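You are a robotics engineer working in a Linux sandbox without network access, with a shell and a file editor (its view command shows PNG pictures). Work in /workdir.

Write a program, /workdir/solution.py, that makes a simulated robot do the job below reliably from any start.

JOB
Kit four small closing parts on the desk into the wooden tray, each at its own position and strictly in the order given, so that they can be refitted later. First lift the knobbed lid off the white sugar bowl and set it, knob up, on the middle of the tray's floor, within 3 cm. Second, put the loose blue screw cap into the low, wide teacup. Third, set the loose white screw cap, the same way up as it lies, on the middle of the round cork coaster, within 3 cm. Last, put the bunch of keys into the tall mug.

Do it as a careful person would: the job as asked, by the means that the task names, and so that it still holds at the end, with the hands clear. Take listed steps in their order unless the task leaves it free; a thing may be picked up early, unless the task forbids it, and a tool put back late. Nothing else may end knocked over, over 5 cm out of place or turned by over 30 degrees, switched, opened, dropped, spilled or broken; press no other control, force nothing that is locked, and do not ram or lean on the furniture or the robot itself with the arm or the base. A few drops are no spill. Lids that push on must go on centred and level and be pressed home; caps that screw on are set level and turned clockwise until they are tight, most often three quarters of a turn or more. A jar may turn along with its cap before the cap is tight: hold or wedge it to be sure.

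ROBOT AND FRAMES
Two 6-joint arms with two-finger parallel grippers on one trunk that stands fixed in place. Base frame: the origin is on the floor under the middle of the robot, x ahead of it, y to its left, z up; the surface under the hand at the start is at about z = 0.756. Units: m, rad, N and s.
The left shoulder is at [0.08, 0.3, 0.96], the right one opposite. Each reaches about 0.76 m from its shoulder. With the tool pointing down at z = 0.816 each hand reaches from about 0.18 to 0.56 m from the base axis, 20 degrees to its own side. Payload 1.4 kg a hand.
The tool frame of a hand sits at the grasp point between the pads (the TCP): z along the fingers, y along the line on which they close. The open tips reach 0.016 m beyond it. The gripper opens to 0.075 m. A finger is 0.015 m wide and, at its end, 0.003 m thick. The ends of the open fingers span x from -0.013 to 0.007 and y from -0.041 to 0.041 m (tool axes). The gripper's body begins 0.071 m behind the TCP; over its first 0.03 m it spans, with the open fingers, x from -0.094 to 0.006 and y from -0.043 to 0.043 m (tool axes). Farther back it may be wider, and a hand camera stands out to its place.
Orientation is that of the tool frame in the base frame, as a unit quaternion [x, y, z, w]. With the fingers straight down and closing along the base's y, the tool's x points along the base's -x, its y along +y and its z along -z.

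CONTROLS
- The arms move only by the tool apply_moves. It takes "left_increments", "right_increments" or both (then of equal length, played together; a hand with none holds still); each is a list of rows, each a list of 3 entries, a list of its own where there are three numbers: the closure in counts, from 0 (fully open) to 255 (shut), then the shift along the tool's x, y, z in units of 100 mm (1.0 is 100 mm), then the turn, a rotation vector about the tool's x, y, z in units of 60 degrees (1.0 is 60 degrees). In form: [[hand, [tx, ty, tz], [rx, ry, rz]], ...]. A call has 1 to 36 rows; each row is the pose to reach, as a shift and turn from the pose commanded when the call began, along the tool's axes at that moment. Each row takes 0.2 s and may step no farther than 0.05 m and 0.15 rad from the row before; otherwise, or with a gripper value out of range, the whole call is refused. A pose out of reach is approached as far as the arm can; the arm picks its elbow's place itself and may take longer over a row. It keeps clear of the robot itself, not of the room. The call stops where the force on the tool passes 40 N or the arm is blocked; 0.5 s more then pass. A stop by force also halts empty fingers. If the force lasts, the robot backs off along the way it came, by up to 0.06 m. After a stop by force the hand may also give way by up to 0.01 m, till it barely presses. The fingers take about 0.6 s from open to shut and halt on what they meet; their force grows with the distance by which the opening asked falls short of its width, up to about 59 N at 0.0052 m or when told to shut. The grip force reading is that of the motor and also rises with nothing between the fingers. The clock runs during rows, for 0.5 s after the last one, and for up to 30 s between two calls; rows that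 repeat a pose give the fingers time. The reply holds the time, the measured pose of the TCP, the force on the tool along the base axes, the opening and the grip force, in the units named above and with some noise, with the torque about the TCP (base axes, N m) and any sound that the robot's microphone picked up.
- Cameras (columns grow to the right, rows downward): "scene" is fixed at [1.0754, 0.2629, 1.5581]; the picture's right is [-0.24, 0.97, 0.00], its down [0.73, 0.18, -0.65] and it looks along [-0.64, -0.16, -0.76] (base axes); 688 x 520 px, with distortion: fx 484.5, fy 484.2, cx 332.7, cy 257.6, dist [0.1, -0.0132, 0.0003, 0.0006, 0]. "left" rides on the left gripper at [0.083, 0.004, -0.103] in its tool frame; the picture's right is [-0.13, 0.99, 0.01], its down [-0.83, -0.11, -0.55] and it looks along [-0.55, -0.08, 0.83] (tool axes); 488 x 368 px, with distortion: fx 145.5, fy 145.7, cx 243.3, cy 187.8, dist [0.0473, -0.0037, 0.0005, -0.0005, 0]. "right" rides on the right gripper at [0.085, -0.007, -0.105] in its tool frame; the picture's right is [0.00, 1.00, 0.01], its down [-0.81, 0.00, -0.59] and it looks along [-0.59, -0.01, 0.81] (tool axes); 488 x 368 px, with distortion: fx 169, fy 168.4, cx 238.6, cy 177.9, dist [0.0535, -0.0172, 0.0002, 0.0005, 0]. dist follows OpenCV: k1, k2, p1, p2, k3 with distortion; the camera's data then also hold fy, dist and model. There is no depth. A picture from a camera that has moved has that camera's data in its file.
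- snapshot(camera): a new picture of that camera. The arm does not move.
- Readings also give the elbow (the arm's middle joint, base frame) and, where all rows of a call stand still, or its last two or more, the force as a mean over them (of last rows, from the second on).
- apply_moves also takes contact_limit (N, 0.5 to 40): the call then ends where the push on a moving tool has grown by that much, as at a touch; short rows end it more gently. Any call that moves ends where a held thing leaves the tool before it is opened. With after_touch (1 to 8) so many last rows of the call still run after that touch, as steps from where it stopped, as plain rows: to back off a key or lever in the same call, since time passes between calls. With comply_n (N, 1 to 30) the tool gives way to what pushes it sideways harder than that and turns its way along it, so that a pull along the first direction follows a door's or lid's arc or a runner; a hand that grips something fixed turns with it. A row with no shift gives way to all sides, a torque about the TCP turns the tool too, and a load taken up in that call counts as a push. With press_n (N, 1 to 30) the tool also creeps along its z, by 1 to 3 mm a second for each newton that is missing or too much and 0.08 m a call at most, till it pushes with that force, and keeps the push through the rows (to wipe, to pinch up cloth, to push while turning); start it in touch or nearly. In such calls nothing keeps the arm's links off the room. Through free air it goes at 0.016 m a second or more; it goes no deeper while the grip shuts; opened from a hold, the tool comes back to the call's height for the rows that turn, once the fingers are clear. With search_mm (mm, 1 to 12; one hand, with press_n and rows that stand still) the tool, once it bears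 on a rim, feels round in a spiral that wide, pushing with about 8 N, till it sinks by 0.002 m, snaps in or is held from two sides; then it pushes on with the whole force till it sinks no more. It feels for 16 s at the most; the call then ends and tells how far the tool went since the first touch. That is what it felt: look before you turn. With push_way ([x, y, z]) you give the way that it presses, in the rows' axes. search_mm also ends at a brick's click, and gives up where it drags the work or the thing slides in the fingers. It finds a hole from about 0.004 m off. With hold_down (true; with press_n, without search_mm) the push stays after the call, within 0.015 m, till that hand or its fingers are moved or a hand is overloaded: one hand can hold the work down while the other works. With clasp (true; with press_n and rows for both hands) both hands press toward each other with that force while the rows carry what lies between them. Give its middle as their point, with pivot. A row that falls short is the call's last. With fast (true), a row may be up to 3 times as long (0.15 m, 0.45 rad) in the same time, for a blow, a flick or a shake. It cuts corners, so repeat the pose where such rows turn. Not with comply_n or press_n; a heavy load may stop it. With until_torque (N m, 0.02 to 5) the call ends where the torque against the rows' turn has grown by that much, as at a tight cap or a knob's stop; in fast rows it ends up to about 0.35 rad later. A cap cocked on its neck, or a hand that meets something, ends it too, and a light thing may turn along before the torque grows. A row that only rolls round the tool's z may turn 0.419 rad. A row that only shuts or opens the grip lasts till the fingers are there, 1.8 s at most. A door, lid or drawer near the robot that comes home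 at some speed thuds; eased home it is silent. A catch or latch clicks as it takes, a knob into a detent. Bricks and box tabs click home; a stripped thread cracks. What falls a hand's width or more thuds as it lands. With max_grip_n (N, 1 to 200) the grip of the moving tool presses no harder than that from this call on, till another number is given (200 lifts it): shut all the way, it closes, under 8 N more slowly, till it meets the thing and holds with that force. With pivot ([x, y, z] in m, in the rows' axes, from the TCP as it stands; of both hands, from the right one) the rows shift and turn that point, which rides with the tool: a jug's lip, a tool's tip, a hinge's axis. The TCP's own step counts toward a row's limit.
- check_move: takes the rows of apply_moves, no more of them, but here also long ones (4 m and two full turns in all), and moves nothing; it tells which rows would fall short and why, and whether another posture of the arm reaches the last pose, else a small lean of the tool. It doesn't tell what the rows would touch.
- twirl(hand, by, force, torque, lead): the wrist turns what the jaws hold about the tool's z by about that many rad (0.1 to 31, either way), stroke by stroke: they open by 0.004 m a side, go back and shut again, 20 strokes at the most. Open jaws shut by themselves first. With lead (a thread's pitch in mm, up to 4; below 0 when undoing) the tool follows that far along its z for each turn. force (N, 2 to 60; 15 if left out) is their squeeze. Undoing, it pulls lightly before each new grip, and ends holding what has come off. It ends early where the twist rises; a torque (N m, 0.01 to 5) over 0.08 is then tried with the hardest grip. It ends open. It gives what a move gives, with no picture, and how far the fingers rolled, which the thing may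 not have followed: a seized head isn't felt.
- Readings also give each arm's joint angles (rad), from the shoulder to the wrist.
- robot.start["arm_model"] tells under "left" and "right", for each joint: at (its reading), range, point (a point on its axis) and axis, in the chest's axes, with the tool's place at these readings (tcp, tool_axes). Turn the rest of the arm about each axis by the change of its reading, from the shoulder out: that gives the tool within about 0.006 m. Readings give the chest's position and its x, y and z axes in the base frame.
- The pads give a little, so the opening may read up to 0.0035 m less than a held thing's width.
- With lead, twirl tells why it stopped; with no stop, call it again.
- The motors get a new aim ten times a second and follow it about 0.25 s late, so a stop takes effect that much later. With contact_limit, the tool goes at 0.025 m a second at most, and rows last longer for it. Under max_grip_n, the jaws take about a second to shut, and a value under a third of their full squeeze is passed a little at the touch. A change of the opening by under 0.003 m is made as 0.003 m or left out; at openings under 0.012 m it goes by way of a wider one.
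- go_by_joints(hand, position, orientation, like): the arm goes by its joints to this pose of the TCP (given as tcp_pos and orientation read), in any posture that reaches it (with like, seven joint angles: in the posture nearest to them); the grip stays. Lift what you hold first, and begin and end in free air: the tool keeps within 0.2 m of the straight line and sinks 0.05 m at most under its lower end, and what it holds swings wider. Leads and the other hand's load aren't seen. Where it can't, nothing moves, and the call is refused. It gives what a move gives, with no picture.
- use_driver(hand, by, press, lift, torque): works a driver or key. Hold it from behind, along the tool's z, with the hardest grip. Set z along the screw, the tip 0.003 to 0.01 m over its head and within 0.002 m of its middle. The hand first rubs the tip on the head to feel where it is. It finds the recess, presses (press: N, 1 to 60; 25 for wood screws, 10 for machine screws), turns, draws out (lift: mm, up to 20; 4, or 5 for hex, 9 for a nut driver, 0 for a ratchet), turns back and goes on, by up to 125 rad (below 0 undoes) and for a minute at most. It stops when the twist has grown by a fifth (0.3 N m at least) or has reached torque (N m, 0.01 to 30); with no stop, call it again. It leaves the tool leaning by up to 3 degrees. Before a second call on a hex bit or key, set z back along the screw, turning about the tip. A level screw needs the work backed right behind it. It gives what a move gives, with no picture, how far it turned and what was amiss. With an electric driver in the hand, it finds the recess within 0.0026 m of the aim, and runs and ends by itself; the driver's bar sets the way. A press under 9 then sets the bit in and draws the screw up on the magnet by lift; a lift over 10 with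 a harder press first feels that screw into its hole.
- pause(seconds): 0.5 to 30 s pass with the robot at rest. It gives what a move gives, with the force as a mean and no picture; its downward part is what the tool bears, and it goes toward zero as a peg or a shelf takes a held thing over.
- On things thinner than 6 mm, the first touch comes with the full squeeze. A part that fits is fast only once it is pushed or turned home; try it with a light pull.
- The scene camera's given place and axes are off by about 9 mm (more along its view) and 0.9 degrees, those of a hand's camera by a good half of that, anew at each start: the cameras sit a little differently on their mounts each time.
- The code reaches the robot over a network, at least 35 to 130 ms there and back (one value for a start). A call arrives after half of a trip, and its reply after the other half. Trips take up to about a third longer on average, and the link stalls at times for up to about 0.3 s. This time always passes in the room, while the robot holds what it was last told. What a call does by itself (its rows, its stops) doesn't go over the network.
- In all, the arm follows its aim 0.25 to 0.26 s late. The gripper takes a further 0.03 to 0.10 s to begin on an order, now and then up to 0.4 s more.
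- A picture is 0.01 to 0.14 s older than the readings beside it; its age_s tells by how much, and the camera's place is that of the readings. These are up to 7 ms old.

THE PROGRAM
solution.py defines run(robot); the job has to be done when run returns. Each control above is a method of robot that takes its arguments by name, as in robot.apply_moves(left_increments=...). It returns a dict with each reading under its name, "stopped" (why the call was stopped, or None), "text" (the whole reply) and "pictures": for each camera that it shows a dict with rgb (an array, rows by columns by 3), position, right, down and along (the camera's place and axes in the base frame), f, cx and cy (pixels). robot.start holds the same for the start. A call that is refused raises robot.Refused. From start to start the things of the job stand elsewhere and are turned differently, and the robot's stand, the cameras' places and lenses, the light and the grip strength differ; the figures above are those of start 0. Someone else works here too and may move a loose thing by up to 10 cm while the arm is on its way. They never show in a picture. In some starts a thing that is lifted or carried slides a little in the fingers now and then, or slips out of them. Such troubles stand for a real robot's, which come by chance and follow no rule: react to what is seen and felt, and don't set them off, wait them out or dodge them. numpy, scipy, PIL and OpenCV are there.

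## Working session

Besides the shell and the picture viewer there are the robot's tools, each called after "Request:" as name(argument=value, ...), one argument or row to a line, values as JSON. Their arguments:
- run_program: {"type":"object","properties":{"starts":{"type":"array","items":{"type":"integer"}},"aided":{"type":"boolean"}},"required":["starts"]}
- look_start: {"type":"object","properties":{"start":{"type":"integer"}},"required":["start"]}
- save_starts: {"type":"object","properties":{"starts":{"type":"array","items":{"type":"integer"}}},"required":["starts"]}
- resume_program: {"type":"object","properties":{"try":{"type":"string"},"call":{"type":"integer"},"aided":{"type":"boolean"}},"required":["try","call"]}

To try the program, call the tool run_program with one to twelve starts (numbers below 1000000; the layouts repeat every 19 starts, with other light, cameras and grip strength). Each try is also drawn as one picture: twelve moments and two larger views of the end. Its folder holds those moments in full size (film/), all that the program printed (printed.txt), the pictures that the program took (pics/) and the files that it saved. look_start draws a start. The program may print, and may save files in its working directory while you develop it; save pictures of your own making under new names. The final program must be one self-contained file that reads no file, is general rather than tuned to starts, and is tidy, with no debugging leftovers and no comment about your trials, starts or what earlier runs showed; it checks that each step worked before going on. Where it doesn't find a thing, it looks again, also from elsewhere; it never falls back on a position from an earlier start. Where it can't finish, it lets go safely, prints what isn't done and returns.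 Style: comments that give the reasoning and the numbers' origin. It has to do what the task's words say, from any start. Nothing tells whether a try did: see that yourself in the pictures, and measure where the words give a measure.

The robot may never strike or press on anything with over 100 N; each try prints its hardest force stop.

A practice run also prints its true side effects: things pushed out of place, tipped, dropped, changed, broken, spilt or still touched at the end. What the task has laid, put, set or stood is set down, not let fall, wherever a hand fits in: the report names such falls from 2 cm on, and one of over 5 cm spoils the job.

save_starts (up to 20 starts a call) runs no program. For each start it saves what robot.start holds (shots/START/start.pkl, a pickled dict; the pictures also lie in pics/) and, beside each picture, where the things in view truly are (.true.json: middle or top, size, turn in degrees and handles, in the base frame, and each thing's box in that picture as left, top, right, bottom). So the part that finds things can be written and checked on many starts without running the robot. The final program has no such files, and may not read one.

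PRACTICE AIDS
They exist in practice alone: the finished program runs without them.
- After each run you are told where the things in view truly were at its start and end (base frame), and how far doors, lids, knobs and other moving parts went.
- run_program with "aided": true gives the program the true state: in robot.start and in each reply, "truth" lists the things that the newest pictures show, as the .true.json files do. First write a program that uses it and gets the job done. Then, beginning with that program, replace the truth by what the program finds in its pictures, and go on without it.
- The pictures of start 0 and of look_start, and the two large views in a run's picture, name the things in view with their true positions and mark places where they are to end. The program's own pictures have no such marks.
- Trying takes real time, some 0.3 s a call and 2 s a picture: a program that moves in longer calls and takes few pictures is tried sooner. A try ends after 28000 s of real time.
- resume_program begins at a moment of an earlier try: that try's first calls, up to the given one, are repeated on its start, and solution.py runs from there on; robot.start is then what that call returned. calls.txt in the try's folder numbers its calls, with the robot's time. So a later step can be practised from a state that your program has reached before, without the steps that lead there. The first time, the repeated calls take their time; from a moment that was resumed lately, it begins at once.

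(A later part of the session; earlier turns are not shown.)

View /workdir/runs/002_start0/film.png

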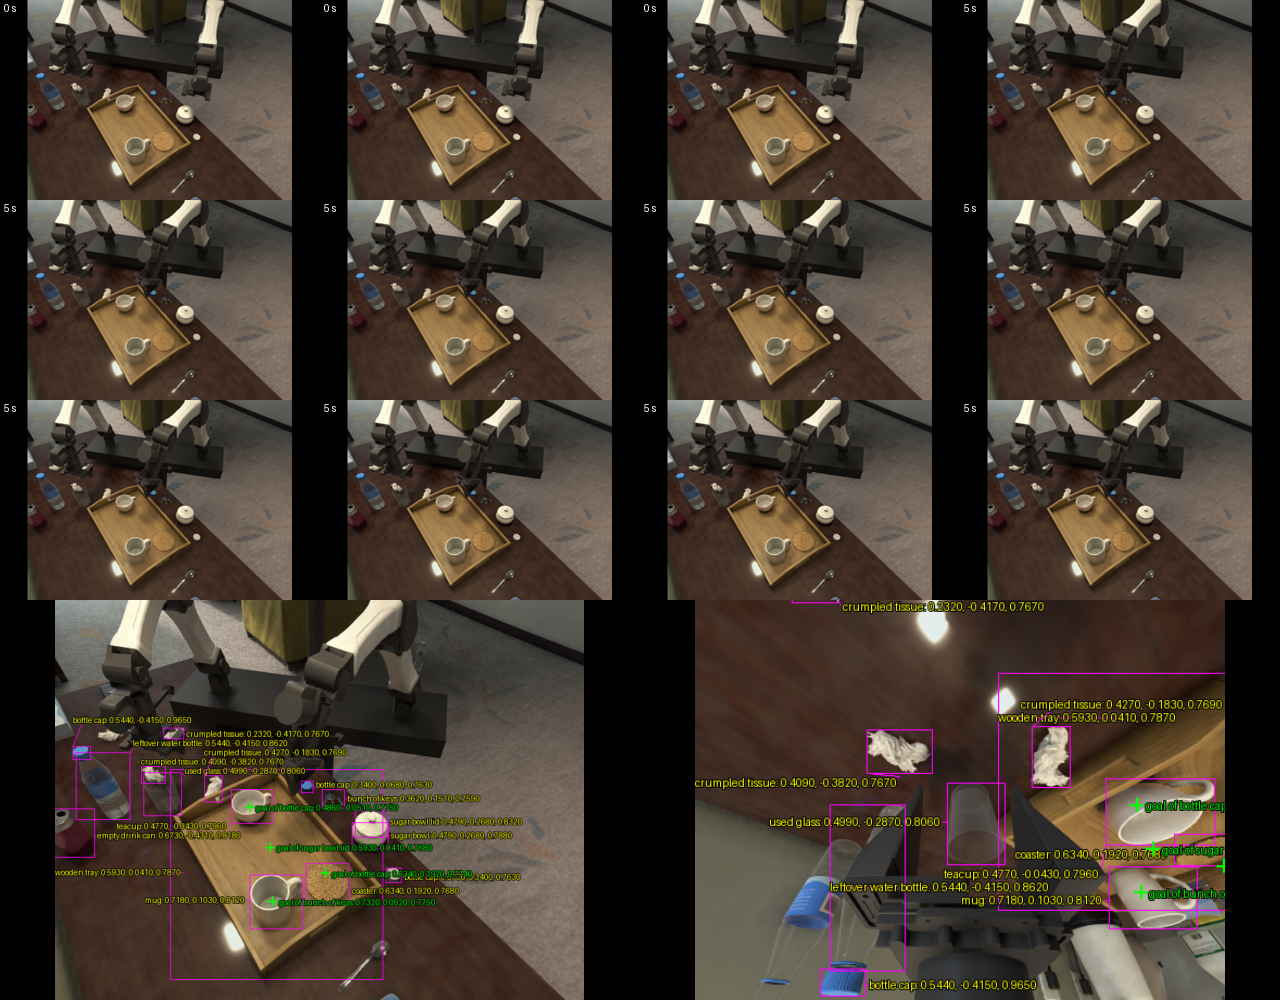

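```bash
mkdir -p /workdir/dev && cd /workdir/dev; cat > base0.py <<'E'
import numpy as np, cv2, pickle
from scipy.spatial.transform import Rotation
def rot(v): return Rotation.from_rotvec(v).as_matrix()
def rotvec(R): return Rotation.from_matrix(R).as_rotvec()
def about(axis,a): return rot(np.multiply.outer(a,np.eye(3)[axis]))
def pose(R,p):
    R=np.asarray(R);p=np.asarray(p,float)
    T=np.zeros(np.broadcast_shapes(R.shape[:-2],p.shape[:-1])+(4,4));T[...,:3,:3]=R;T[...,:3,3]=p;T[...,3,3]=1;return T
def apply(T,P): return np.asarray(P)@T[:3,:3].T+T[:3,3]
inv=np.linalg.inv
L1,L2,L3=0.264,0.2523,0.074; BEND=0.2402; TOOL=np.array([0.0442,0,0.166])
def foot(side): return np.array([0.06,0.3 if side=='left' else -0.3,0.96])
def fk(side,q):
    q=np.asarray(q,float);q1,q2,q3,q4,q5,q6=np.moveaxis(q,-1,0)
    a3=q2+q3-BEND;a4=q2+q3+q4
    r=0.02+L1*np.sin(q2)+L2*np.sin(a3)+L3*np.sin(a4);h=L1*np.cos(q2)+L2*np.cos(a3)+L3*np.cos(a4)
    R=about(2,q1)@about(1,a4)@about(0,q5)@about(2,q6)
    return pose(R,foot(side)+np.stack([r*np.cos(q1),r*np.sin(q1),h],-1)+R@TOOL)
def ik(side,T):
    R=T[...,:3,:3];W=T[...,:3,3]-R@TOOL-foot(side)
    q1=np.arctan2(W[...,1],W[...,0]);M=about(2,-q1)@R
    q5=-np.arcsin(np.clip(M[...,1,2],-1,1));a4=np.arctan2(M[...,0,2],M[...,2,2])%(2*np.pi);q6=np.arctan2(M[...,1,0],M[...,1,1])
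    r=np.hypot(W[...,0],W[...,1])-0.02-L3*np.sin(a4);h=W[...,2]-L3*np.cos(a4);d=np.hypot(r,h)
    b=np.arccos(np.clip((d*d-L1*L1-L2*L2)/(2*L1*L2),-1,1))
    q2=np.arctan2(r,h)-np.arctan2(L2*np.sin(b),L1+L2*np.cos(b));q3=b+BEND;q4=a4-q2-q3
    q=np.stack([q1,q2,q3,q4,q5,q6],-1)
    ok=(d<L1+L2)&(abs(q4)<1.53)&(abs(q5)<1.5)&(abs(q6)<2.05)
    return q,ok
class Cam:
    def __init__(s,p):
        s.rgb=p['rgb'];s.T=pose(Rotation.from_matrix(np.array([p['right'],p['down'],p['along']]).T).as_matrix(),p['position'])
        s.f=np.array([p['f'],p.get('fy',p['f'])]);s.c=np.array([p['cx'],p['cy']]);s.dist=np.array(p.get('dist',np.zeros(5)),float)
    def pix(s,X):
        z=np.maximum(X[...,2],1e-3);x=X[...,0]/z;y=X[...,1]/z;r=np.minimum(x*x+y*y,5);k1,k2,p1,p2,k3=s.dist
        g=1+r*(k1+r*(k2+r*k3))
        return np.stack([x*g+2*p1*x*y+p2*(r+2*x*x),y*g+p1*(r+2*y*y)+2*p2*x*y],-1)*s.f+s.c
    def project(s,P,T=None):
        T=s.T if T is None else T
        return s.pix((np.asarray(P)-T[:3,3])@T[:3,:3])
    def local_rays(s,uv):
        uv=np.asarray(uv,float);X=np.concatenate([(uv-s.c)/s.f,np.ones(uv.shape[:-1]+(1,))],-1)
        for _ in range(25): X[...,:2]+=0.8*(uv-s.pix(X))/s.f
        return X/np.linalg.norm(X,axis=-1,keepdims=True)
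    def onto(s,uv,z,T=None):
        T=s.T if T is None else T
        d=s.local_rays(uv)@T[:3,:3].T
        return T[:3,3]+d*((z-T[2,3])/d[...,2])[...,None]
def read(r,side): return pose(Rotation.from_quat(r[side+'_orientation']).as_matrix(),r[side+'_tcp_pos'])
class Arm:
    def __init__(s,robot,side):
        s.robot=robot;s.side=side;s.r=robot.start;s.cmd=read(s.r,side);s.grip=0
    def rows(s,Ts,**kw):
        for i in range(0,len(Ts),36):
            part=Ts[i:i+36];D=[inv(s.cmd)@T for T in part]
            s.r=s.robot.apply_moves(**{s.side+'_increments':[[s.grip,(d[:3,3]*10).tolist(),(rotvec(d[:3,:3])/(np.pi/3)).tolist()] for d in D]},**kw)
            s.cmd=part[-1]
            if s.r['stopped']: s.cmd=read(s.r,s.side);break
        return s.r
    def joint(s,T,hold=1):
        a,_=ik(s.side,s.cmd);b,ok=ik(s.side,T);assert ok
        for n in range(1,100):
            Ts=fk(s.side,a+(b-a)*np.linspace(0,1,n+1)[:,None]);D=inv(Ts[:-1])@Ts[1:]
            if np.linalg.norm(D[:,:3,3],axis=1).max()<0.04 and np.linalg.norm(rotvec(D[:,:3,:3]),axis=1).max()<0.13:break
        return s.rows(list(Ts[1:])+[T]*hold)
    def line(s,T,step=0.03,hold=0,**kw):
        v=rotvec(s.cmd[:3,:3].T@T[:3,:3]);d=T[:3,3]-s.cmd[:3,3]
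        n=int(max(np.linalg.norm(v)/0.13,np.linalg.norm(d)/step))+1
        return s.rows([pose(s.cmd[:3,:3]@rot(v*k/n),s.cmd[:3,3]+d*k/n) for k in range(1,n+1)]+[T]*hold,**kw)
    def shift(s,d,**kw): return s.line(pose(s.cmd[:3,:3],s.cmd[:3,3]+d),**kw)
    def set_grip(s,g,**kw):
        s.grip=g;return s.rows([s.cmd],**kw)
def aim(side,p,tilt,roll=0,swing=0):
    f=foot(side);return pose(about(2,np.arctan2(p[1]-f[1],p[0]-f[0]))@about(1,np.pi-np.radians(tilt))@about(0,np.radians(swing))@about(2,np.radians(roll)),p)
E
cat > collect1.py <<'E'
from base0 import *
def run(robot):
    tr=robot.start['truth'];g=lambda n:[t for t in tr if t['name']==n and t['centre'][2]<0.9]
    tray=g('wooden tray')[0];z0=tray['foot_top_z'][0]
    main='left' if tray['yaw']<-100 else 'right';other='right' if main=='left' else 'left'
    rng=np.random.default_rng(int(robot.start['pictures']['scene']['f']*10))
    A={s:Arm(robot,s) for s in('left','right')};log=[]
    def snap(a,cams,tag=''):
        pics={c:robot.snapshot(camera=c)['pictures'][c] for c in cams}
        log.append(dict(side=a.side,tag=tag,r={k:v for k,v in a.r.items() if k not in('pictures','truth')},cmd=a.cmd,pics=pics))
    for a in A.values(): a.shift([0,0,0.1])
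    a=A[main]
    keys=g('bunch of keys')[0]['centre'];lid=g('sugar bowl lid')[0]['centre'];c=tray['centre']
    a.joint(aim(main,[keys[0],keys[1],z0+0.16],10));snap(a,[main,'scene'],'keys high')
    a.line(aim(main,[keys[0],keys[1],z0+0.07],0));snap(a,[main],'keys low')
    a.shift([0,0,0.1])
    a.joint(aim(main,[lid[0],lid[1],z0+0.16],25));snap(a,[main],'lid high')
    a.line(aim(main,[lid[0],lid[1],z0+0.125],45));snap(a,[main,'scene'],'lid low')
    a.shift([0,0,0.08])
    for g_ in(128,255,0): a.set_grip(g_);snap(a,[main],'grip')
    for s,n in((main,16),(other,8)):
        a=A[s];k=0
        if s==other: a.joint(aim(s,[0.35,foot(s)[1]*0.5,1.0],15))
        while k<n:
            p=np.array([c[0]-0.06,c[1],z0+0.22])+rng.uniform(-1,1,3)*[0.18,0.15,0.06]
            T=aim(s,p,rng.uniform(0,75),rng.uniform(-100,100),rng.uniform(-20,20))
            if not ik(s,T)[1] or apply(T,[0.085,0,-0.105])[2]<z0+0.17: continue
            a.joint(T);k+=1;snap(a,[s]+(['scene'] if k%2 else [])+([other] if s==main and k%4==0 else []),'rand')
        a.joint(aim(s,[0.3,foot(s)[1],1.0],15))
    pickle.dump(dict(start=robot.start,log=log),open('log.pkl','wb'))
E
cd ..; cat > solution.py <<'E'
import sys; sys.path.insert(0,'/workdir/dev')
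from collect1 import run
E
python3 -c "
import sys; sys.path.insert(0,'dev')
from base0 import *
for i in (0,12):
  d=pickle.load(open(f'shots/{i}/start.pkl','rb'))
  for s in ('left','right'):
    T=read(d,s);q,ok=ik(s,T);print(q.round(4),d['arm_model'][s]['at'],abs(fk(s,q)-T).max())
"
```

```text
[-0.0043  0.4675  1.6274  1.0487 -0.006   0.0057] [0.00489, 0.46653, 0.0, 1.62804, 1.04824, 1.5783, -0.00524] 6.661338147750939e-16
[-0.0037  0.4675  1.6302  1.0458  0.006  -0.0057] [-0.00332, 0.46722, 0.0, 1.62961, 1.0472, 1.57743, -0.00541] 7.771561172376096e-16
[ 0.8829  0.4588  1.6319  1.0329 -0.0096  0.881 ] [-0.88349, 0.46024, 0.0, 1.62892, 1.0362, 1.5797, -0.88244] 4.440892098500626e-16
[ 0.0044  0.4676  1.6333  1.0547 -0.006  -0.0036] [0.00367, 0.4674, 0.0, 1.63223, 1.05592, 1.56312, -0.00454] 5.551115123125783e-16
```

Request:
run_program(
  starts=[19,1],
  aided=true,
)

```text
start 19: the program ran to its end; ended at 104 s after 87 calls; force stops 0; side effects: none; picture: runs/003_start19/film.png
truly, at the start (base frame, m): sugar bowl lid middle [0.479, 0.268, 0.832], turned 44.0 degrees; wooden tray middle [0.593, 0.041, 0.787], turned -132.0 degrees; bottle cap middle [0.34, 0.068, 0.763], turned 143.0 degrees; teacup middle [0.477, -0.043, 0.796], turned 138.0 degrees; bottle cap middle [0.573, 0.34, 0.763], turned 136.0 degrees; coaster middle [0.634, 0.192, 0.768], turned 138.0 degrees; bunch of keys middle [0.362, 0.151, 0.759], turned 9.0 degrees; mug middle [0.718, 0.103, 0.812], turned 138.0 degrees; sugar bowl middle [0.479, 0.268, 0.788], turned 150.0 degrees; used glass middle [0.499, -0.287, 0.806], turned 170.0 degrees; crumpled tissue middle [0.409, -0.382, 0.767]; crumpled tissue middle [0.427, -0.183, 0.769]; leftover water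 bottle middle [0.544, -0.415, 0.862], turned -120.0 degrees; bottle cap middle [0.544, -0.415, 0.965], turned -120.0 degrees; empty drink can middle [0.673, -0.431, 0.818], turned -94.0 degrees; empty water bottle middle [0.637, -0.539, 0.862], turned 64.0 degrees
truly, at the end (base frame, m): sugar bowl lid middle [0.479, 0.268, 0.832], turned 44.0 degrees; wooden tray middle [0.593, 0.041, 0.787], turned -132.0 degrees; bottle cap middle [0.34, 0.068, 0.763], turned 143.0 degrees; teacup middle [0.477, -0.043, 0.796], turned 138.0 degrees; bottle cap middle [0.573, 0.34, 0.763], turned 136.0 degrees; coaster middle [0.634, 0.192, 0.768], turned 138.0 degrees; bunch of keys middle [0.362, 0.151, 0.759], turned 9.0 degrees; mug middle [0.718, 0.103, 0.812], turned 138.0 degrees; crumpled tissue middle [0.232, -0.417, 0.767]; crumpled tissue middle [0.409, -0.382, 0.767]; bottle cap middle [0.544, -0.415, 0.965], turned -120.0 degrees; sugar bowl middle [0.479, 0.268, 0.788], turned 150.0 degrees; crumpled tissue middle [0.427, -0.183, 0.769]; used glass middle [0.499, -0.287, 0.806], turned 170.0 degrees; leftover water bottle middle [0.544, -0.415, 0.862], turned -120.0 degrees; crumpled tissue middle [0.267, -0.602, 0.767]

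start 1: the program ran to its end; ended at 100 s after 87 calls; force stops 0; side effects: none; picture: runs/003_start1/film.png
truly, at the start (base frame, m): sugar bowl lid middle [0.405, -0.042, 0.844], turned 37.0 degrees; wooden tray middle [0.645, 0.017, 0.799], turned -50.0 degrees; bottle cap middle [0.569, -0.243, 0.775], turned -139.0 degrees; teacup middle [0.71, -0.111, 0.808], turned -140.0 degrees; bottle cap middle [0.328, 0.055, 0.775], turned -136.0 degrees; coaster middle [0.502, 0.081, 0.78], turned -140.0 degrees; bunch of keys middle [0.491, -0.17, 0.771], turned 89.0 degrees; mug middle [0.602, 0.151, 0.824], turned -140.0 degrees; blue cleaning cloth middle [0.375, 0.397, 0.779], its own corners [[0.39, 0.494, 0.771], [0.38, 0.49, 0.776], [0.361, 0.496, 0.778], [0.391, 0.491, 0.785]], 29% lying open; teaspoon middle [0.52, 0.284, 0.775], turned -138.0 degrees; desk left drawer middle [0.251, 0.338, 0.665], slid to 0.0 (shut 0.0, open 0.35); sugar bowl middle [0.405, -0.042, 0.8], turned -158.0 degrees; kettle middle [0.584, 0.53, 0.882], turned 130.0 degrees; sponge middle [0.225, 0.525, 0.784]; kettle lid middle [0.601, 0.508, 0.982], turned to -0.0 degrees (shut 0.0, open 82.0); kettle base middle [0.604, 0.506, 0.779], turned 130.0 degrees
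truly, at the end (base frame, m): sugar bowl lid middle [0.405, -0.042, 0.844], turned 37.0 degrees; wooden tray middle [0.645, 0.017, 0.799], turned -50.0 degrees; bottle cap middle [0.569, -0.243, 0.775], turned -139.0 degrees; teacup middle [0.71, -0.111, 0.808], turned -140.0 degrees; bottle cap middle [0.328, 0.055, 0.775], turned -136.0 degrees; coaster middle [0.502, 0.081, 0.78], turned -140.0 degrees; bunch of keys middle [0.491, -0.17, 0.771], turned 89.0 degrees; mug middle [0.602, 0.151, 0.824], turned -140.0 degrees; blue cleaning cloth middle [0.375, 0.397, 0.779], its own corners [[0.39, 0.494, 0.771], [0.38, 0.49, 0.776], [0.361, 0.496, 0.778], [0.391, 0.491, 0.785]], 29% lying open; teaspoon middle [0.52, 0.284, 0.775], turned -138.0 degrees; sponge middle [0.225, 0.525, 0.784]; sugar bowl middle [0.405, -0.042, 0.8], turned -158.0 degrees; desk left drawer middle [0.251, 0.338, 0.665], slid to 0.0 (shut 0.0, open 0.35); spray bottle middle [0.152, 0.602, 0.903], turned -89.0 degrees; kettle lid middle [0.601, 0.508, 0.982], turned to -0.0 degrees (shut 0.0, open 82.0); spray bottle trigger middle [0.152, 0.638, 0.993], turned to -0.0 degrees (shut 0.0, open 20.0)
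truly, parts that move: desk left drawer slides from 0 (shut) to 350 (open) mm: 0 at the start, 0 to 0 on the way, 0 at the end; kettle lid turns from 0 (shut) to 82 (open) degrees: -0 at the start, -0 to -0 on the way, -0 at the end; table lamp switch slides from 0 (shut) to 2 (open) mm: -0 at the start, -0 to -0 on the way, -0 at the end; spray bottle trigger turns from 0 (shut) to 20 (open) degrees: -0 at the start, -0 to -0 on the way, -0 at the end
```

```bash
cd /workdir; cat > dev/vu.py <<'E'
import cv2,numpy as np,pickle,glob
def load(n):
    return pickle.load(open(glob.glob(f'/workdir/runs/{n}/log.pkl')[0],'rb'))
def sheet(ims,name,cols=3,labels=None):
    h=max(i.shape[0] for i in ims);w=max(i.shape[1] for i in ims);rows=(len(ims)+cols-1)//cols
    S=np.zeros((rows*h,cols*w,3),np.uint8)
    for k,i in enumerate(ims):
        i=np.ascontiguousarray(i if i.ndim==3 else np.dstack([i]*3)).astype(np.uint8)
        if labels is not None: cv2.putText(i,str(labels[k]),(3,14),0,0.5,(255,255,0),1)
        S[k//cols*h:k//cols*h+i.shape[0],k%cols*w:k%cols*w+i.shape[1]]=i
    cv2.imwrite(f'/workdir/v/{name}.png',S[...,::-1])
def zoom(im,c,r,s):
    M=np.array([[s,0,-s*(c[0]-r)],[0,s,-s*(c[1]-r)]],float)
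    return cv2.warpAffine(im,M,(int(2*r*s),int(2*r*s)),flags=cv2.INTER_CUBIC)
def gamma(im,g=0.6): return (255*(im/255.)**g).astype(np.uint8)
E
cd dev; python3 -c "
from vu import *
L=load('003_start19')['log']
ims=[e['pics'][e['side']]['rgb'] for e in L[:12]]
sheet(ims,'a',3,range(12))
"
```

```text
(no output)
```

View /workdir/v/a.png

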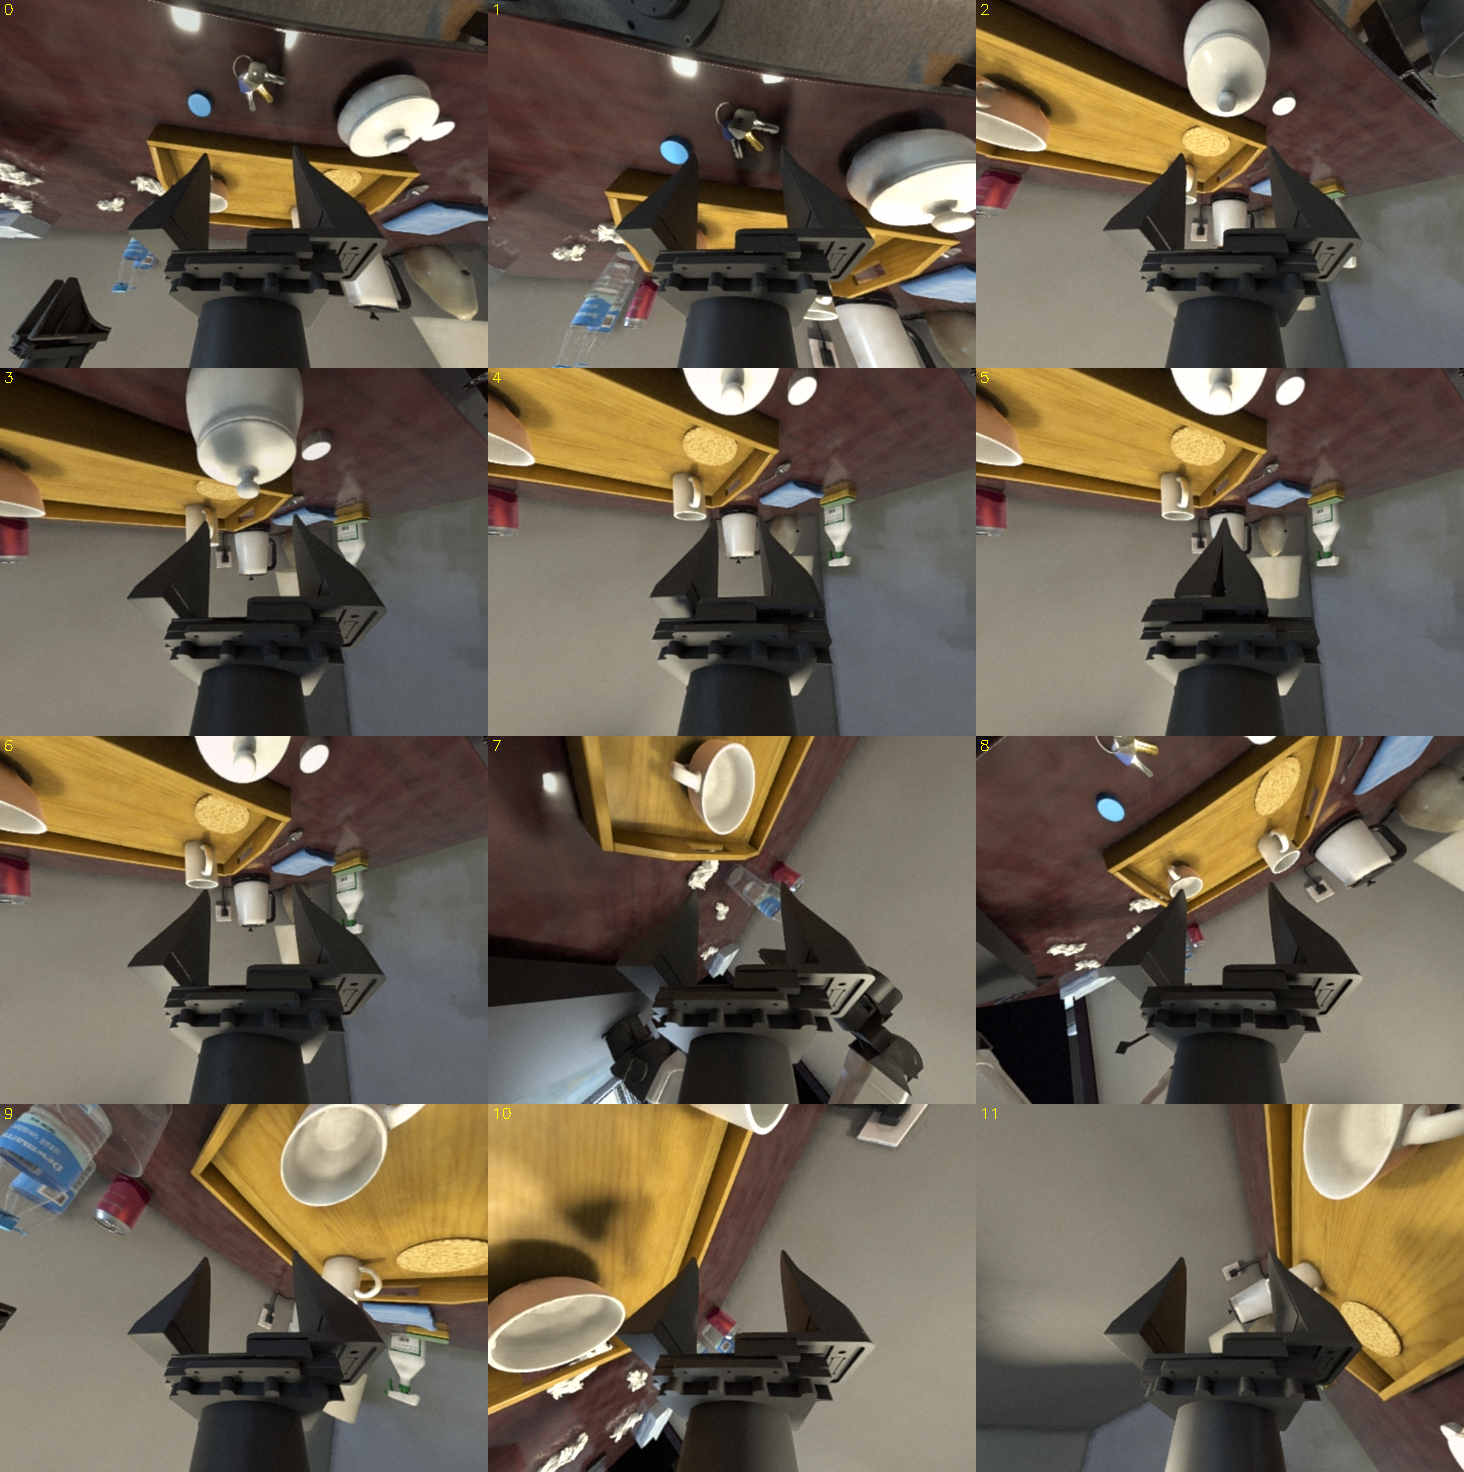

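```bash
cd /workdir/dev; cat > t1.py <<'E'
from vu import *
from base0 import *
ims=[]
def top(c,ctr,z,r,n):
    g=np.linspace(-r,r,n);X,Y=np.meshgrid(g,-g);P=np.dstack([X+ctr[0],Y+ctr[1],X*0+z]);uv=c.project(P).astype(np.float32)
    return cv2.remap(c.rgb,uv[...,0],uv[...,1],cv2.INTER_CUBIC)
for n in('003_start19','003_start1'):
    D=load(n);L=D['log'];k=[t for t in D['start']['truth'] if 'keys' in t['name']][0]
    c=Cam(L[1]['pics'][L[1]['side']]);ims.append(gamma(top(c,k['centre'],k['centre'][2],0.06,480)))
    l=[t for t in D['start']['truth'] if 'bowl lid' in t['name']][0]
    c=Cam(L[3]['pics'][L[3]['side']]);ims.append(zoom(c.rgb,c.project(l['centre']),80,3))
    c=Cam(L[3]['pics']['scene']);ims.append(gamma(zoom(c.rgb,c.project(L[3]['cmd'][:3,3]+[0,0,0.03]),80,3)))
sheet(ims,'a',3)
E
python3 t1.py
```

```text
(no output)
```

View /workdir/v/a.png

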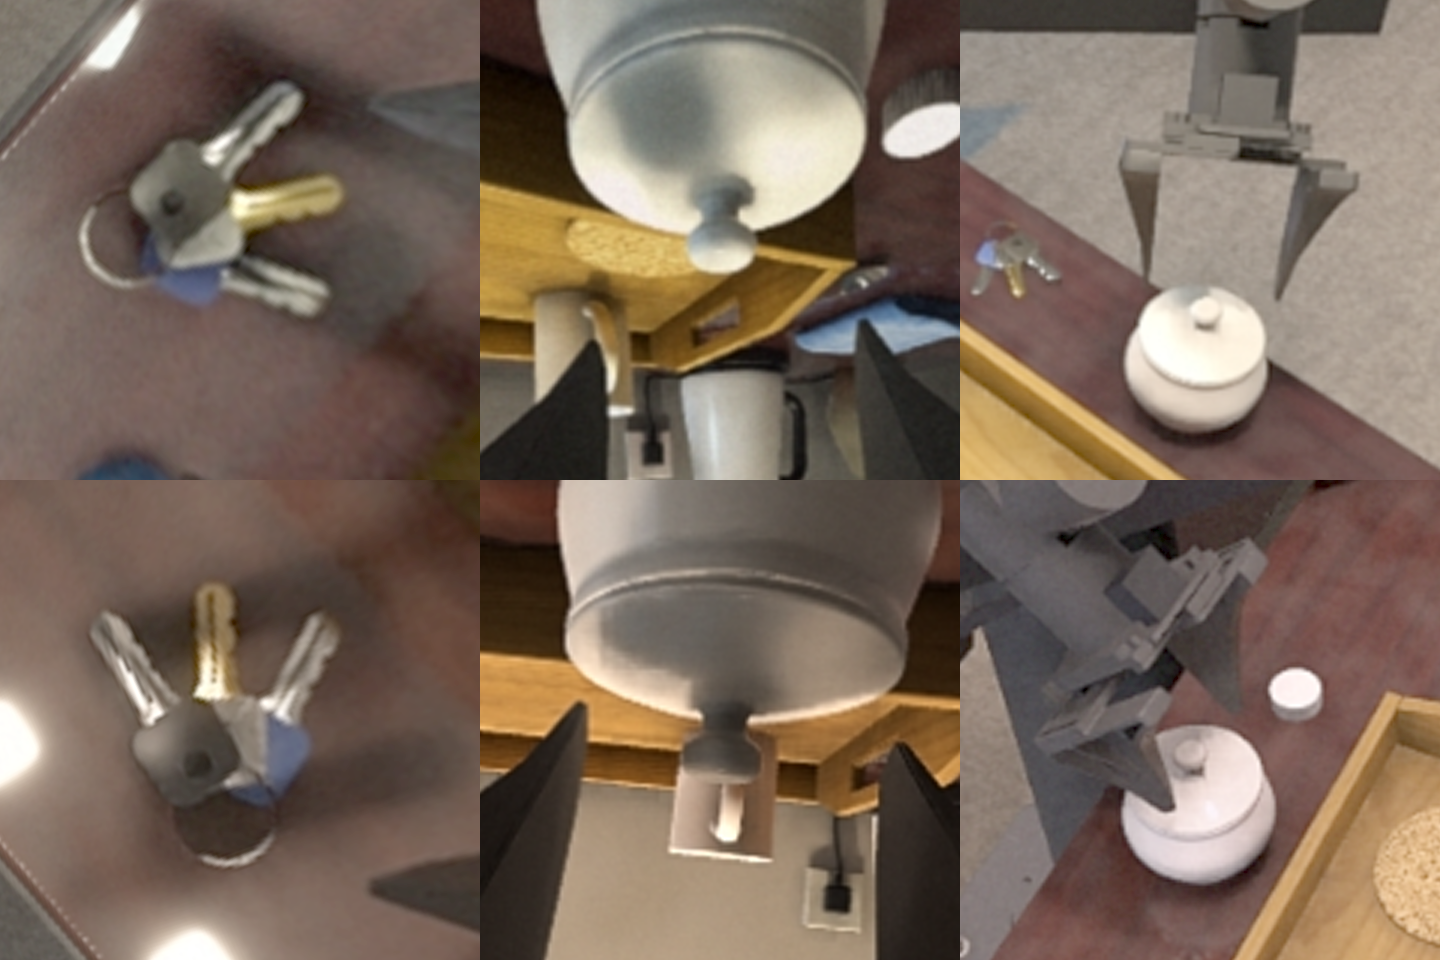

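```bash
cd /workdir/dev; cat > exp1.py <<'E'
from base0 import *
def run(robot):
    F=open('log.txt','w')
    tr=robot.start['truth'];g=lambda n:[t for t in tr if t['name']==n and t['centre'][2]<0.9]
    tray=g('wooden tray')[0];z0=tray['foot_top_z'][0]
    s='left';a=Arm(robot,s);log=[]
    def note(tag):
        r=a.r;k=[t for t in r['truth'] if 'keys' in t['name']]
        print(tag,r['time_s'],'cmd',a.cmd[:3,3].round(4),'at',r[s+'_tcp_pos'],'F',r[s+'_contact_force'],'gap',r[s+'_finger_gap'],r['stopped'],[(t['centre'],t['yaw'],t['tilt'],t['foot_top_z']) for t in k],[(k,v) for k,v in r.items() if 'sound' in k or 'heard' in k],file=F,flush=True)
    def snap(tag):
        pics={c:robot.snapshot(camera=c)['pictures'][c] for c in(s,'scene')}
        log.append(dict(side=a.side,tag=tag,r=a.r,cmd=a.cmd,pics=pics));note(tag)
    def settle(T):
        for i in range(2): a.shift(T[:3,3]-read(a.r,s)[:3,3])
    k=g('bunch of keys')[0];yaw=np.radians(k['yaw']);u=np.array([np.cos(yaw),np.sin(yaw),0])
    p=np.array(k['centre'])-0.006*u;p[2]=z0+0.05
    T=pose(about(2,yaw)@about(1,np.pi),p)
    a.shift([0,0,0.06]);a.grip=40;a.joint(pose(T[:3,:3],p+[0,0,0.12]));a.line(T);settle(T);snap('over')
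    a.shift([0,0,-0.022]);note('near')
    for i in range(11): a.shift([0,0,-0.002]);note('step')
    snap('down')
    a.shift([0,0,0.02]);note('up')
    a.shift([0,0,-0.03],contact_limit=4);note('touch')
    a.set_grip(255);snap('shut')
    a.shift([0,0,0.03],step=0.01);snap('lift')
    a.shift([0,0,0.13])
    m=g('mug')[0];yaw=np.radians(m['yaw']);c=np.array(m['centre'])-0.019*np.array([np.cos(yaw),np.sin(yaw),0]);c[2]=m['foot_top_z'][1]+0.09
    T=aim(s,c,65,0);a.joint(T);settle(T);snap('mug')
    a.shift([0,0,-0.05]);snap('low')
    a.set_grip(60);snap('open');print(a.r['text'][-300:],file=F)
    a.shift([0,0,0.06]);a.joint(aim(s,[0.3,0.3,1.0],15));snap('end')
    pickle.dump(dict(start=robot.start,log=log),open('log.pkl','wb'))
E
cd ..; sed -i 's/collect1/exp1/' solution.py
```

```text
(no output)
```

Request:
run_program(
  starts=[19],
  aided=true,
)

```text
start 19: the program ran to its end; ended at 35 s after 45 calls; force stops 0; side effects: none; picture: runs/004_start19/film.png
truly, at the start (base frame, m): sugar bowl lid middle [0.479, 0.268, 0.832], turned 44.0 degrees; wooden tray middle [0.593, 0.041, 0.787], turned -132.0 degrees; bottle cap middle [0.34, 0.068, 0.763], turned 143.0 degrees; teacup middle [0.477, -0.043, 0.796], turned 138.0 degrees; bottle cap middle [0.573, 0.34, 0.763], turned 136.0 degrees; coaster middle [0.634, 0.192, 0.768], turned 138.0 degrees; bunch of keys middle [0.362, 0.151, 0.759], turned 9.0 degrees; mug middle [0.718, 0.103, 0.812], turned 138.0 degrees; sugar bowl middle [0.479, 0.268, 0.788], turned 150.0 degrees; used glass middle [0.499, -0.287, 0.806], turned 170.0 degrees; crumpled tissue middle [0.409, -0.382, 0.767]; crumpled tissue middle [0.427, -0.183, 0.769]; leftover water bottle middle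 [0.544, -0.415, 0.862], turned -120.0 degrees; bottle cap middle [0.544, -0.415, 0.965], turned -120.0 degrees; empty drink can middle [0.673, -0.431, 0.818], turned -94.0 degrees; empty water bottle middle [0.637, -0.539, 0.862], turned 64.0 degrees
truly, at the end (base frame, m): sugar bowl lid middle [0.479, 0.268, 0.832], turned 44.0 degrees; wooden tray middle [0.593, 0.041, 0.787], turned -132.0 degrees; bottle cap middle [0.34, 0.068, 0.763], turned 143.0 degrees; teacup middle [0.477, -0.043, 0.796], turned 138.0 degrees; bottle cap middle [0.573, 0.34, 0.763], turned 136.0 degrees; coaster middle [0.634, 0.192, 0.768], turned 138.0 degrees; bunch of keys middle [0.423, 0.175, 0.759], turned 2.0 degrees; mug middle [0.718, 0.103, 0.812], turned 138.0 degrees; used glass middle [0.499, -0.287, 0.806], turned 170.0 degrees; crumpled tissue middle [0.409, -0.382, 0.767]; crumpled tissue middle [0.427, -0.183, 0.769]; leftover water bottle middle [0.544, -0.415, 0.862], turned -120.0 degrees; bottle cap middle [0.544, -0.415, 0.965], turned -120.0 degrees; sugar bowl middle [0.479, 0.268, 0.788], turned 150.0 degrees; empty drink can middle [0.673, -0.431, 0.818], turned -94.0 degrees; empty water bottle middle [0.637, -0.539, 0.862], turned 64.0 degrees
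```

```bash
cd /workdir; cat runs/004_start19/log.txt; cd dev; python3 -c "
from vu import *
from base0 import *
L=load('004_start19')['log']
ims=[]
for e in L:
    ims.append(gamma(zoom(e['pics']['left']['rgb'],(250,160),90,2),0.7)); c=Cam(e['pics']['scene']); ims.append(gamma(zoom(c.rgb,c.project(e['cmd'][:3,3] if e['tag']!='end' else [0.73,0.09,0.8]),60,3),0.7))
sheet(ims,'a',4,[e['tag'] for e in L for _ in (0,1)])
"
```

```text
over 5.9 cmd [0.3532 0.1523 0.8017] at [0.3559, 0.1499, 0.8052] F [1.3, -1.1, 0.9] gap 0.0629 None [([0.423, 0.175, 0.759], 2.0, 0, [0.756, 0.762])] []
near 6.9 cmd [0.3532 0.1523 0.7797] at [0.355, 0.1503, 0.7823] F [0.2, -0.3, 1.7] gap 0.0629 None [([0.423, 0.175, 0.759], 2.0, 0, [0.756, 0.762])] []
step 7.7 cmd [0.3532 0.1523 0.7777] at [0.3557, 0.15, 0.7801] F [0.0, -0.4, 1.2] gap 0.0629 None [([0.423, 0.175, 0.759], 2.0, 0, [0.756, 0.762])] []
step 8.5 cmd [0.3532 0.1523 0.7757] at [0.3559, 0.1502, 0.7796] F [0.2, -0.8, 1.4] gap 0.0629 None [([0.423, 0.175, 0.759], 2.0, 0, [0.756, 0.762])] []
step 9.3 cmd [0.3532 0.1523 0.7737] at [0.3556, 0.1504, 0.7779] F [-0.4, -0.8, 1.6] gap 0.0629 None [([0.423, 0.175, 0.759], 2.0, 0, [0.756, 0.762])] []
step 10.0 cmd [0.3532 0.1523 0.7717] at [0.3556, 0.1502, 0.7752] F [-0.8, 0.1, 0.5] gap 0.0629 None [([0.423, 0.175, 0.759], 2.0, 0, [0.756, 0.762])] []
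step 10.8 cmd [0.3532 0.1523 0.7697] at [0.3547, 0.1503, 0.7731] F [0.5, -1.6, 2.2] gap 0.0629 None [([0.423, 0.175, 0.759], 2.0, 0, [0.756, 0.762])] []
step 11.6 cmd [0.3532 0.1523 0.7677] at [0.3543, 0.1504, 0.772] F [0.3, 0.3, 3.5] gap 0.0629 None [([0.423, 0.175, 0.759], 2.0, 0, [0.756, 0.762])] []
step 12.4 cmd [0.3532 0.1523 0.7657] at [0.3544, 0.1505, 0.7719] F [-1.2, 0.7, 3.6] gap 0.0629 None [([0.423, 0.175, 0.759], 2.0, 0, [0.756, 0.762])] []
step 13.2 cmd [0.3532 0.1523 0.7637] at [0.3544, 0.1505, 0.7718] F [-1.5, -0.1, 5.2] gap 0.0629 None [([0.423, 0.175, 0.759], 2.0, 0, [0.756, 0.762])] []
step 14.0 cmd [0.3532 0.1523 0.7617] at [0.3544, 0.1505, 0.7717] F [-0.9, 0.3, 6.6] gap 0.0629 None [([0.423, 0.175, 0.759], 2.0, 0, [0.756, 0.762])] []
step 14.8 cmd [0.3532 0.1523 0.7597] at [0.3544, 0.1504, 0.7716] F [-1.8, 1.1, 6.6] gap 0.0629 None [([0.423, 0.175, 0.759], 2.0, 0, [0.756, 0.762])] []
step 15.6 cmd [0.3532 0.1523 0.7577] at [0.3544, 0.1505, 0.7716] F [-1.4, 1.0, 8.0] gap 0.0629 None [([0.423, 0.175, 0.759], 2.0, 0, [0.756, 0.762])] []
down 15.6 cmd [0.3532 0.1523 0.7577] at [0.3544, 0.1505, 0.7716] F [-1.4, 1.0, 8.0] gap 0.0629 None [([0.423, 0.175, 0.759], 2.0, 0, [0.756, 0.762])] []
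up 16.5 cmd [0.3532 0.1523 0.7777] at [0.3483, 0.1531, 0.7735] F [-0.1, -0.9, -2.7] gap 0.0629 None [([0.423, 0.175, 0.759], 2.0, 0, [0.756, 0.762])] []
touch 17.9 cmd [0.3544 0.1503 0.7723] at [0.3544, 0.1503, 0.7723] F [2.4, -1.2, -0.4] gap 0.0629 stopped in row 2 (left hand): the force on the tool changed by as much as was asked; the commanded pose now lies on the row's line, as far along as the tool got [([0.423, 0.175, 0.759], 2.0, 0, [0.756, 0.762])] []
shut 19.1 cmd [0.3544 0.1503 0.7723] at [0.3527, 0.151, 0.7724] F [-1.7, -0.3, 0.1] gap 0.0 None [([0.423, 0.175, 0.759], 2.0, 0, [0.756, 0.762])] []
lift 20.6 cmd [0.3544 0.1503 0.8023] at [0.3497, 0.1529, 0.7957] F [-0.1, -1.2, -2.2] gap 0.0 None [([0.423, 0.175, 0.759], 2.0, 0, [0.756, 0.762])] []
mug 27.1 cmd [0.7352 0.0912 0.9487] at [0.7336, 0.0897, 0.9503] F [6.3, -2.2, 0.5] gap 0.0 None [([0.423, 0.175, 0.759], 2.0, 0, [0.756, 0.762])] []
low 28.3 cmd [0.7352 0.0912 0.8987] at [0.7336, 0.0909, 0.9085] F [3.7, -2.0, 1.5] gap 0.0 None [([0.423, 0.175, 0.759], 2.0, 0, [0.756, 0.762])] []
open 29.7 cmd [0.7352 0.0912 0.8987] at [0.7336, 0.0908, 0.9067] F [-1.2, -0.3, 1.2] gap 0.0575 None [([0.423, 0.175, 0.759], 2.0, 0, [0.756, 0.762])] []
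r_gap: 0.0751
right_grip_force: 0.1
right_joint angles: [0.005, 0.468, 0.0, 1.63, 1.047, 1.578, -0.005]
right_elbow: [0.1992, -0.299, 1.196]
left joints allow a turn about the tool's z of: [1.92, -2.094]
chest position: [0.0, 0.0, 0.96]
chest axes: [[1.0, 0.0, 0.0], [0.0, 1.0, 0.0], [0.0, 0.0, 1.0]]
end 34.7 cmd [0.3 0.3 1. ] at [0.3029, 0.3, 1.0004] F [3.0, -0.9, 2.0] gap 0.0575 None [([0.423, 0.175, 0.759], 2.0, 0, [0.756, 0.762])] []
```

View /workdir/v/a.png

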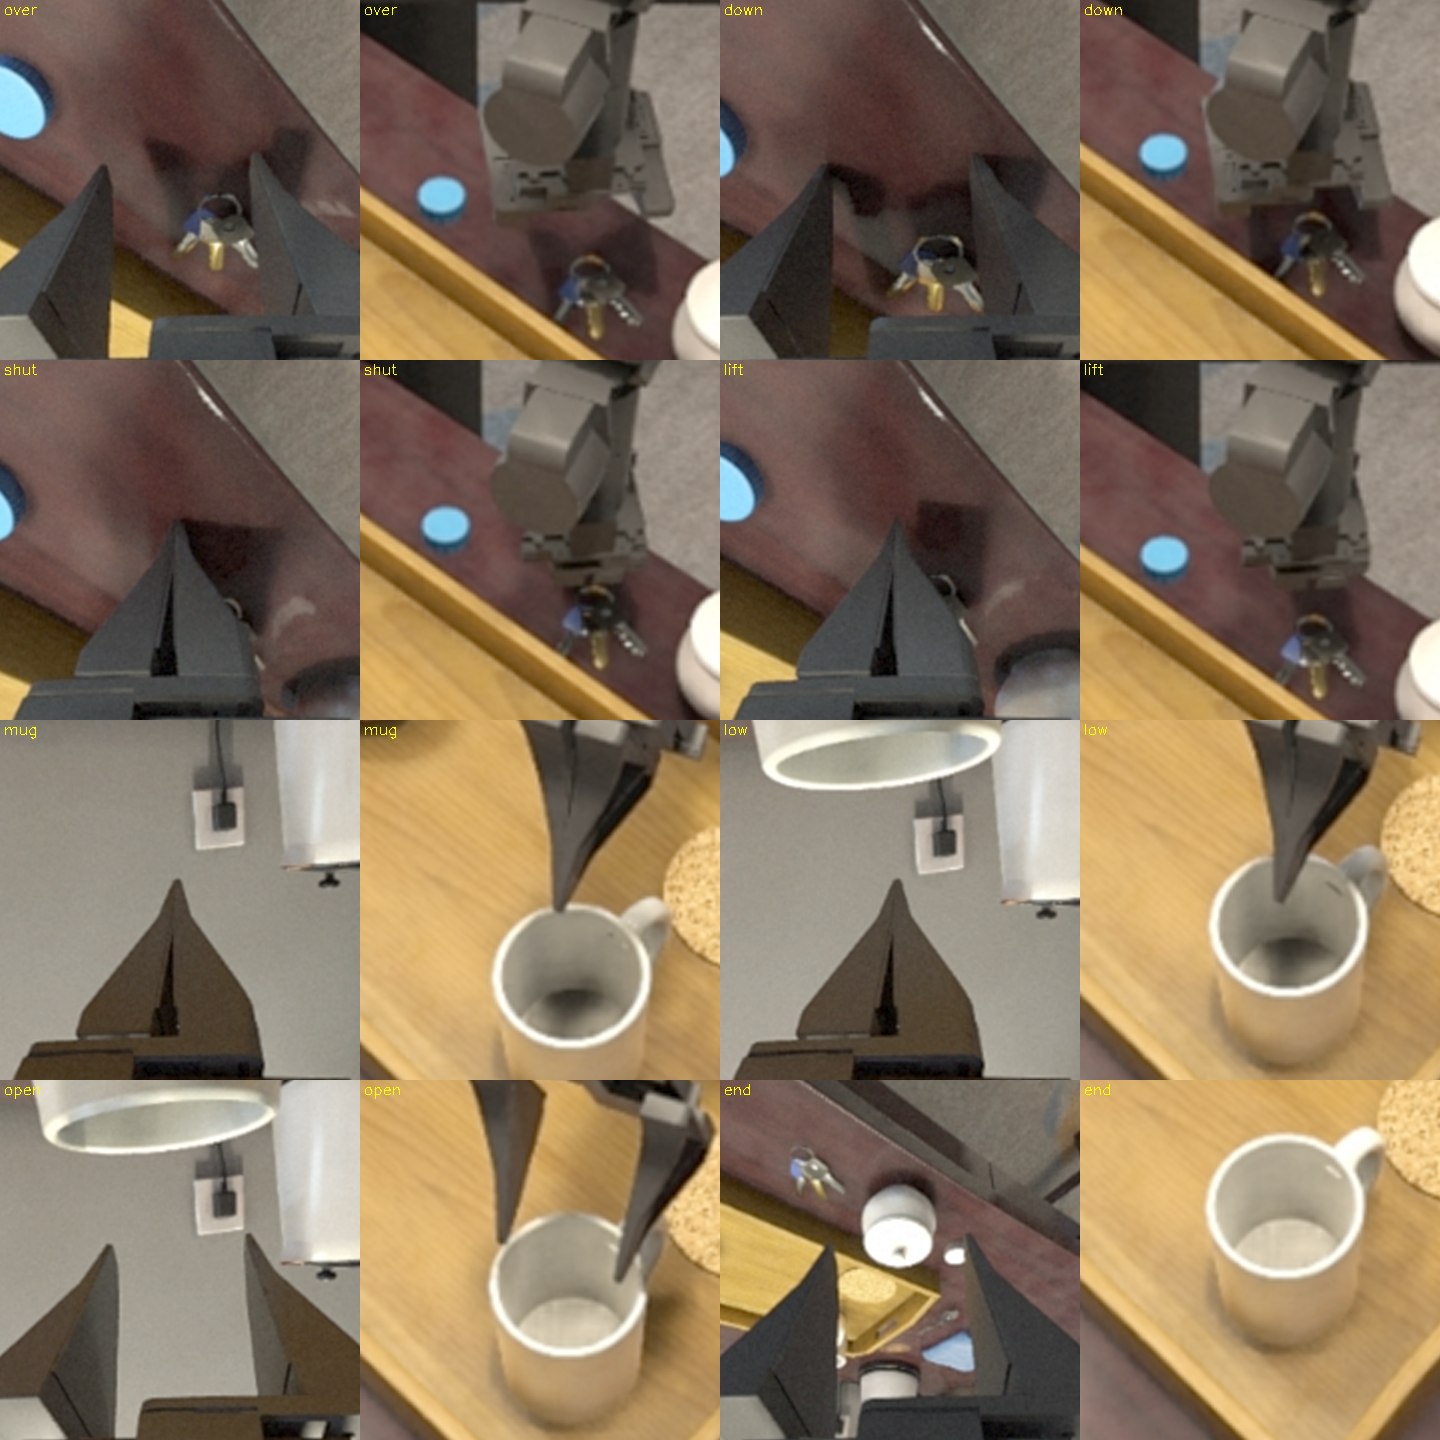

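```bash
cd /workdir/dev; python3 - <<'E'
s=open('exp1.py').read()
a=s.index("    k=g('bunch");b=s.index("    a.set_grip(255)")
s=s[:a]+'''    a.shift([0,0,0.06]);a.grip=40
    for it in range(2):
        tr=a.r['truth']
        k=g('bunch of keys')[0];yaw=np.radians(k['yaw']);u=np.array([np.cos(yaw),np.sin(yaw),0])
        p=np.array(k['centre'])-0.003*u;p[2]=z0+0.05
        T=pose(about(2,yaw)@about(1,np.pi),p)
        a.joint(pose(T[:3,:3],p+[0,0,0.08]))
    a.line(T);settle(T);snap('over')
    a.shift([0,0,-0.022]);note('near')
    a.shift([0,0,-0.016]);snap('down')
'''+s[b:]
open('exp1.py','w').write(s)
E
cat > show1.py <<'E'
from vu import *
from base0 import *
import sys
L=load(sys.argv[1])['log']
ims=[]
for e in L:
    ims.append(gamma(zoom(e['pics'][e['side']]['rgb'],(250,160),90,2),0.7)); c=Cam(e['pics']['scene']); ims.append(gamma(zoom(c.rgb,c.project(e['cmd'][:3,3] if e['tag']!='end' else L[-2]['cmd'][:3,3]-[0,0,0.05]),60,3),0.7))
sheet(ims,'a',4,[e['tag'] for e in L for _ in (0,1)])
E
```

```text
(no output)
```

Request:
run_program(
  starts=[0],
  aided=true,
)

```text
start 0: the program ran to its end; ended at 25 s after 34 calls; force stops 0; side effects: none; picture: runs/005_start0/film.png
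truly, at the start (base frame, m): sugar bowl lid middle [0.479, 0.268, 0.832], turned 44.0 degrees; wooden tray middle [0.593, 0.041, 0.787], turned -132.0 degrees; bottle cap middle [0.34, 0.068, 0.763], turned 143.0 degrees; teacup middle [0.477, -0.043, 0.796], turned 138.0 degrees; bottle cap middle [0.573, 0.34, 0.763], turned 136.0 degrees; coaster middle [0.634, 0.192, 0.768], turned 138.0 degrees; bunch of keys middle [0.362, 0.151, 0.759], turned 9.0 degrees; mug middle [0.718, 0.103, 0.812], turned 138.0 degrees; sugar bowl middle [0.479, 0.268, 0.788], turned 150.0 degrees; used glass middle [0.499, -0.287, 0.806], turned 170.0 degrees; crumpled tissue middle [0.409, -0.382, 0.767]; crumpled tissue middle [0.427, -0.183, 0.769]; leftover water bottle middle [0.544, -0.415, 0.862], turned -120.0 degrees; bottle cap middle [0.544, -0.415, 0.965], turned -120.0 degrees; crumpled tissue middle [0.232, -0.417, 0.767]; empty drink can middle [0.673, -0.431, 0.818], turned -94.0 degrees
truly, at the end (base frame, m): sugar bowl lid middle [0.479, 0.268, 0.832], turned 44.0 degrees; wooden tray middle [0.593, 0.041, 0.787], turned -132.0 degrees; bottle cap middle [0.34, 0.068, 0.763], turned 143.0 degrees; teacup middle [0.477, -0.043, 0.796], turned 138.0 degrees; bottle cap middle [0.573, 0.34, 0.763], turned 136.0 degrees; coaster middle [0.634, 0.192, 0.768], turned 138.0 degrees; bunch of keys middle [0.735, 0.097, 0.797], turned 179.0 degrees; mug middle [0.718, 0.103, 0.812], turned 139.0 degrees; used glass middle [0.499, -0.287, 0.806], turned 170.0 degrees; crumpled tissue middle [0.409, -0.382, 0.767]; crumpled tissue middle [0.427, -0.183, 0.769]; leftover water bottle middle [0.544, -0.415, 0.862], turned -120.0 degrees; bottle cap middle [0.544,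 -0.415, 0.965], turned -120.0 degrees; crumpled tissue middle [0.232, -0.417, 0.767]; sugar bowl middle [0.479, 0.268, 0.788], turned 150.0 degrees; empty drink can middle [0.673, -0.431, 0.818], turned -94.0 degrees
```

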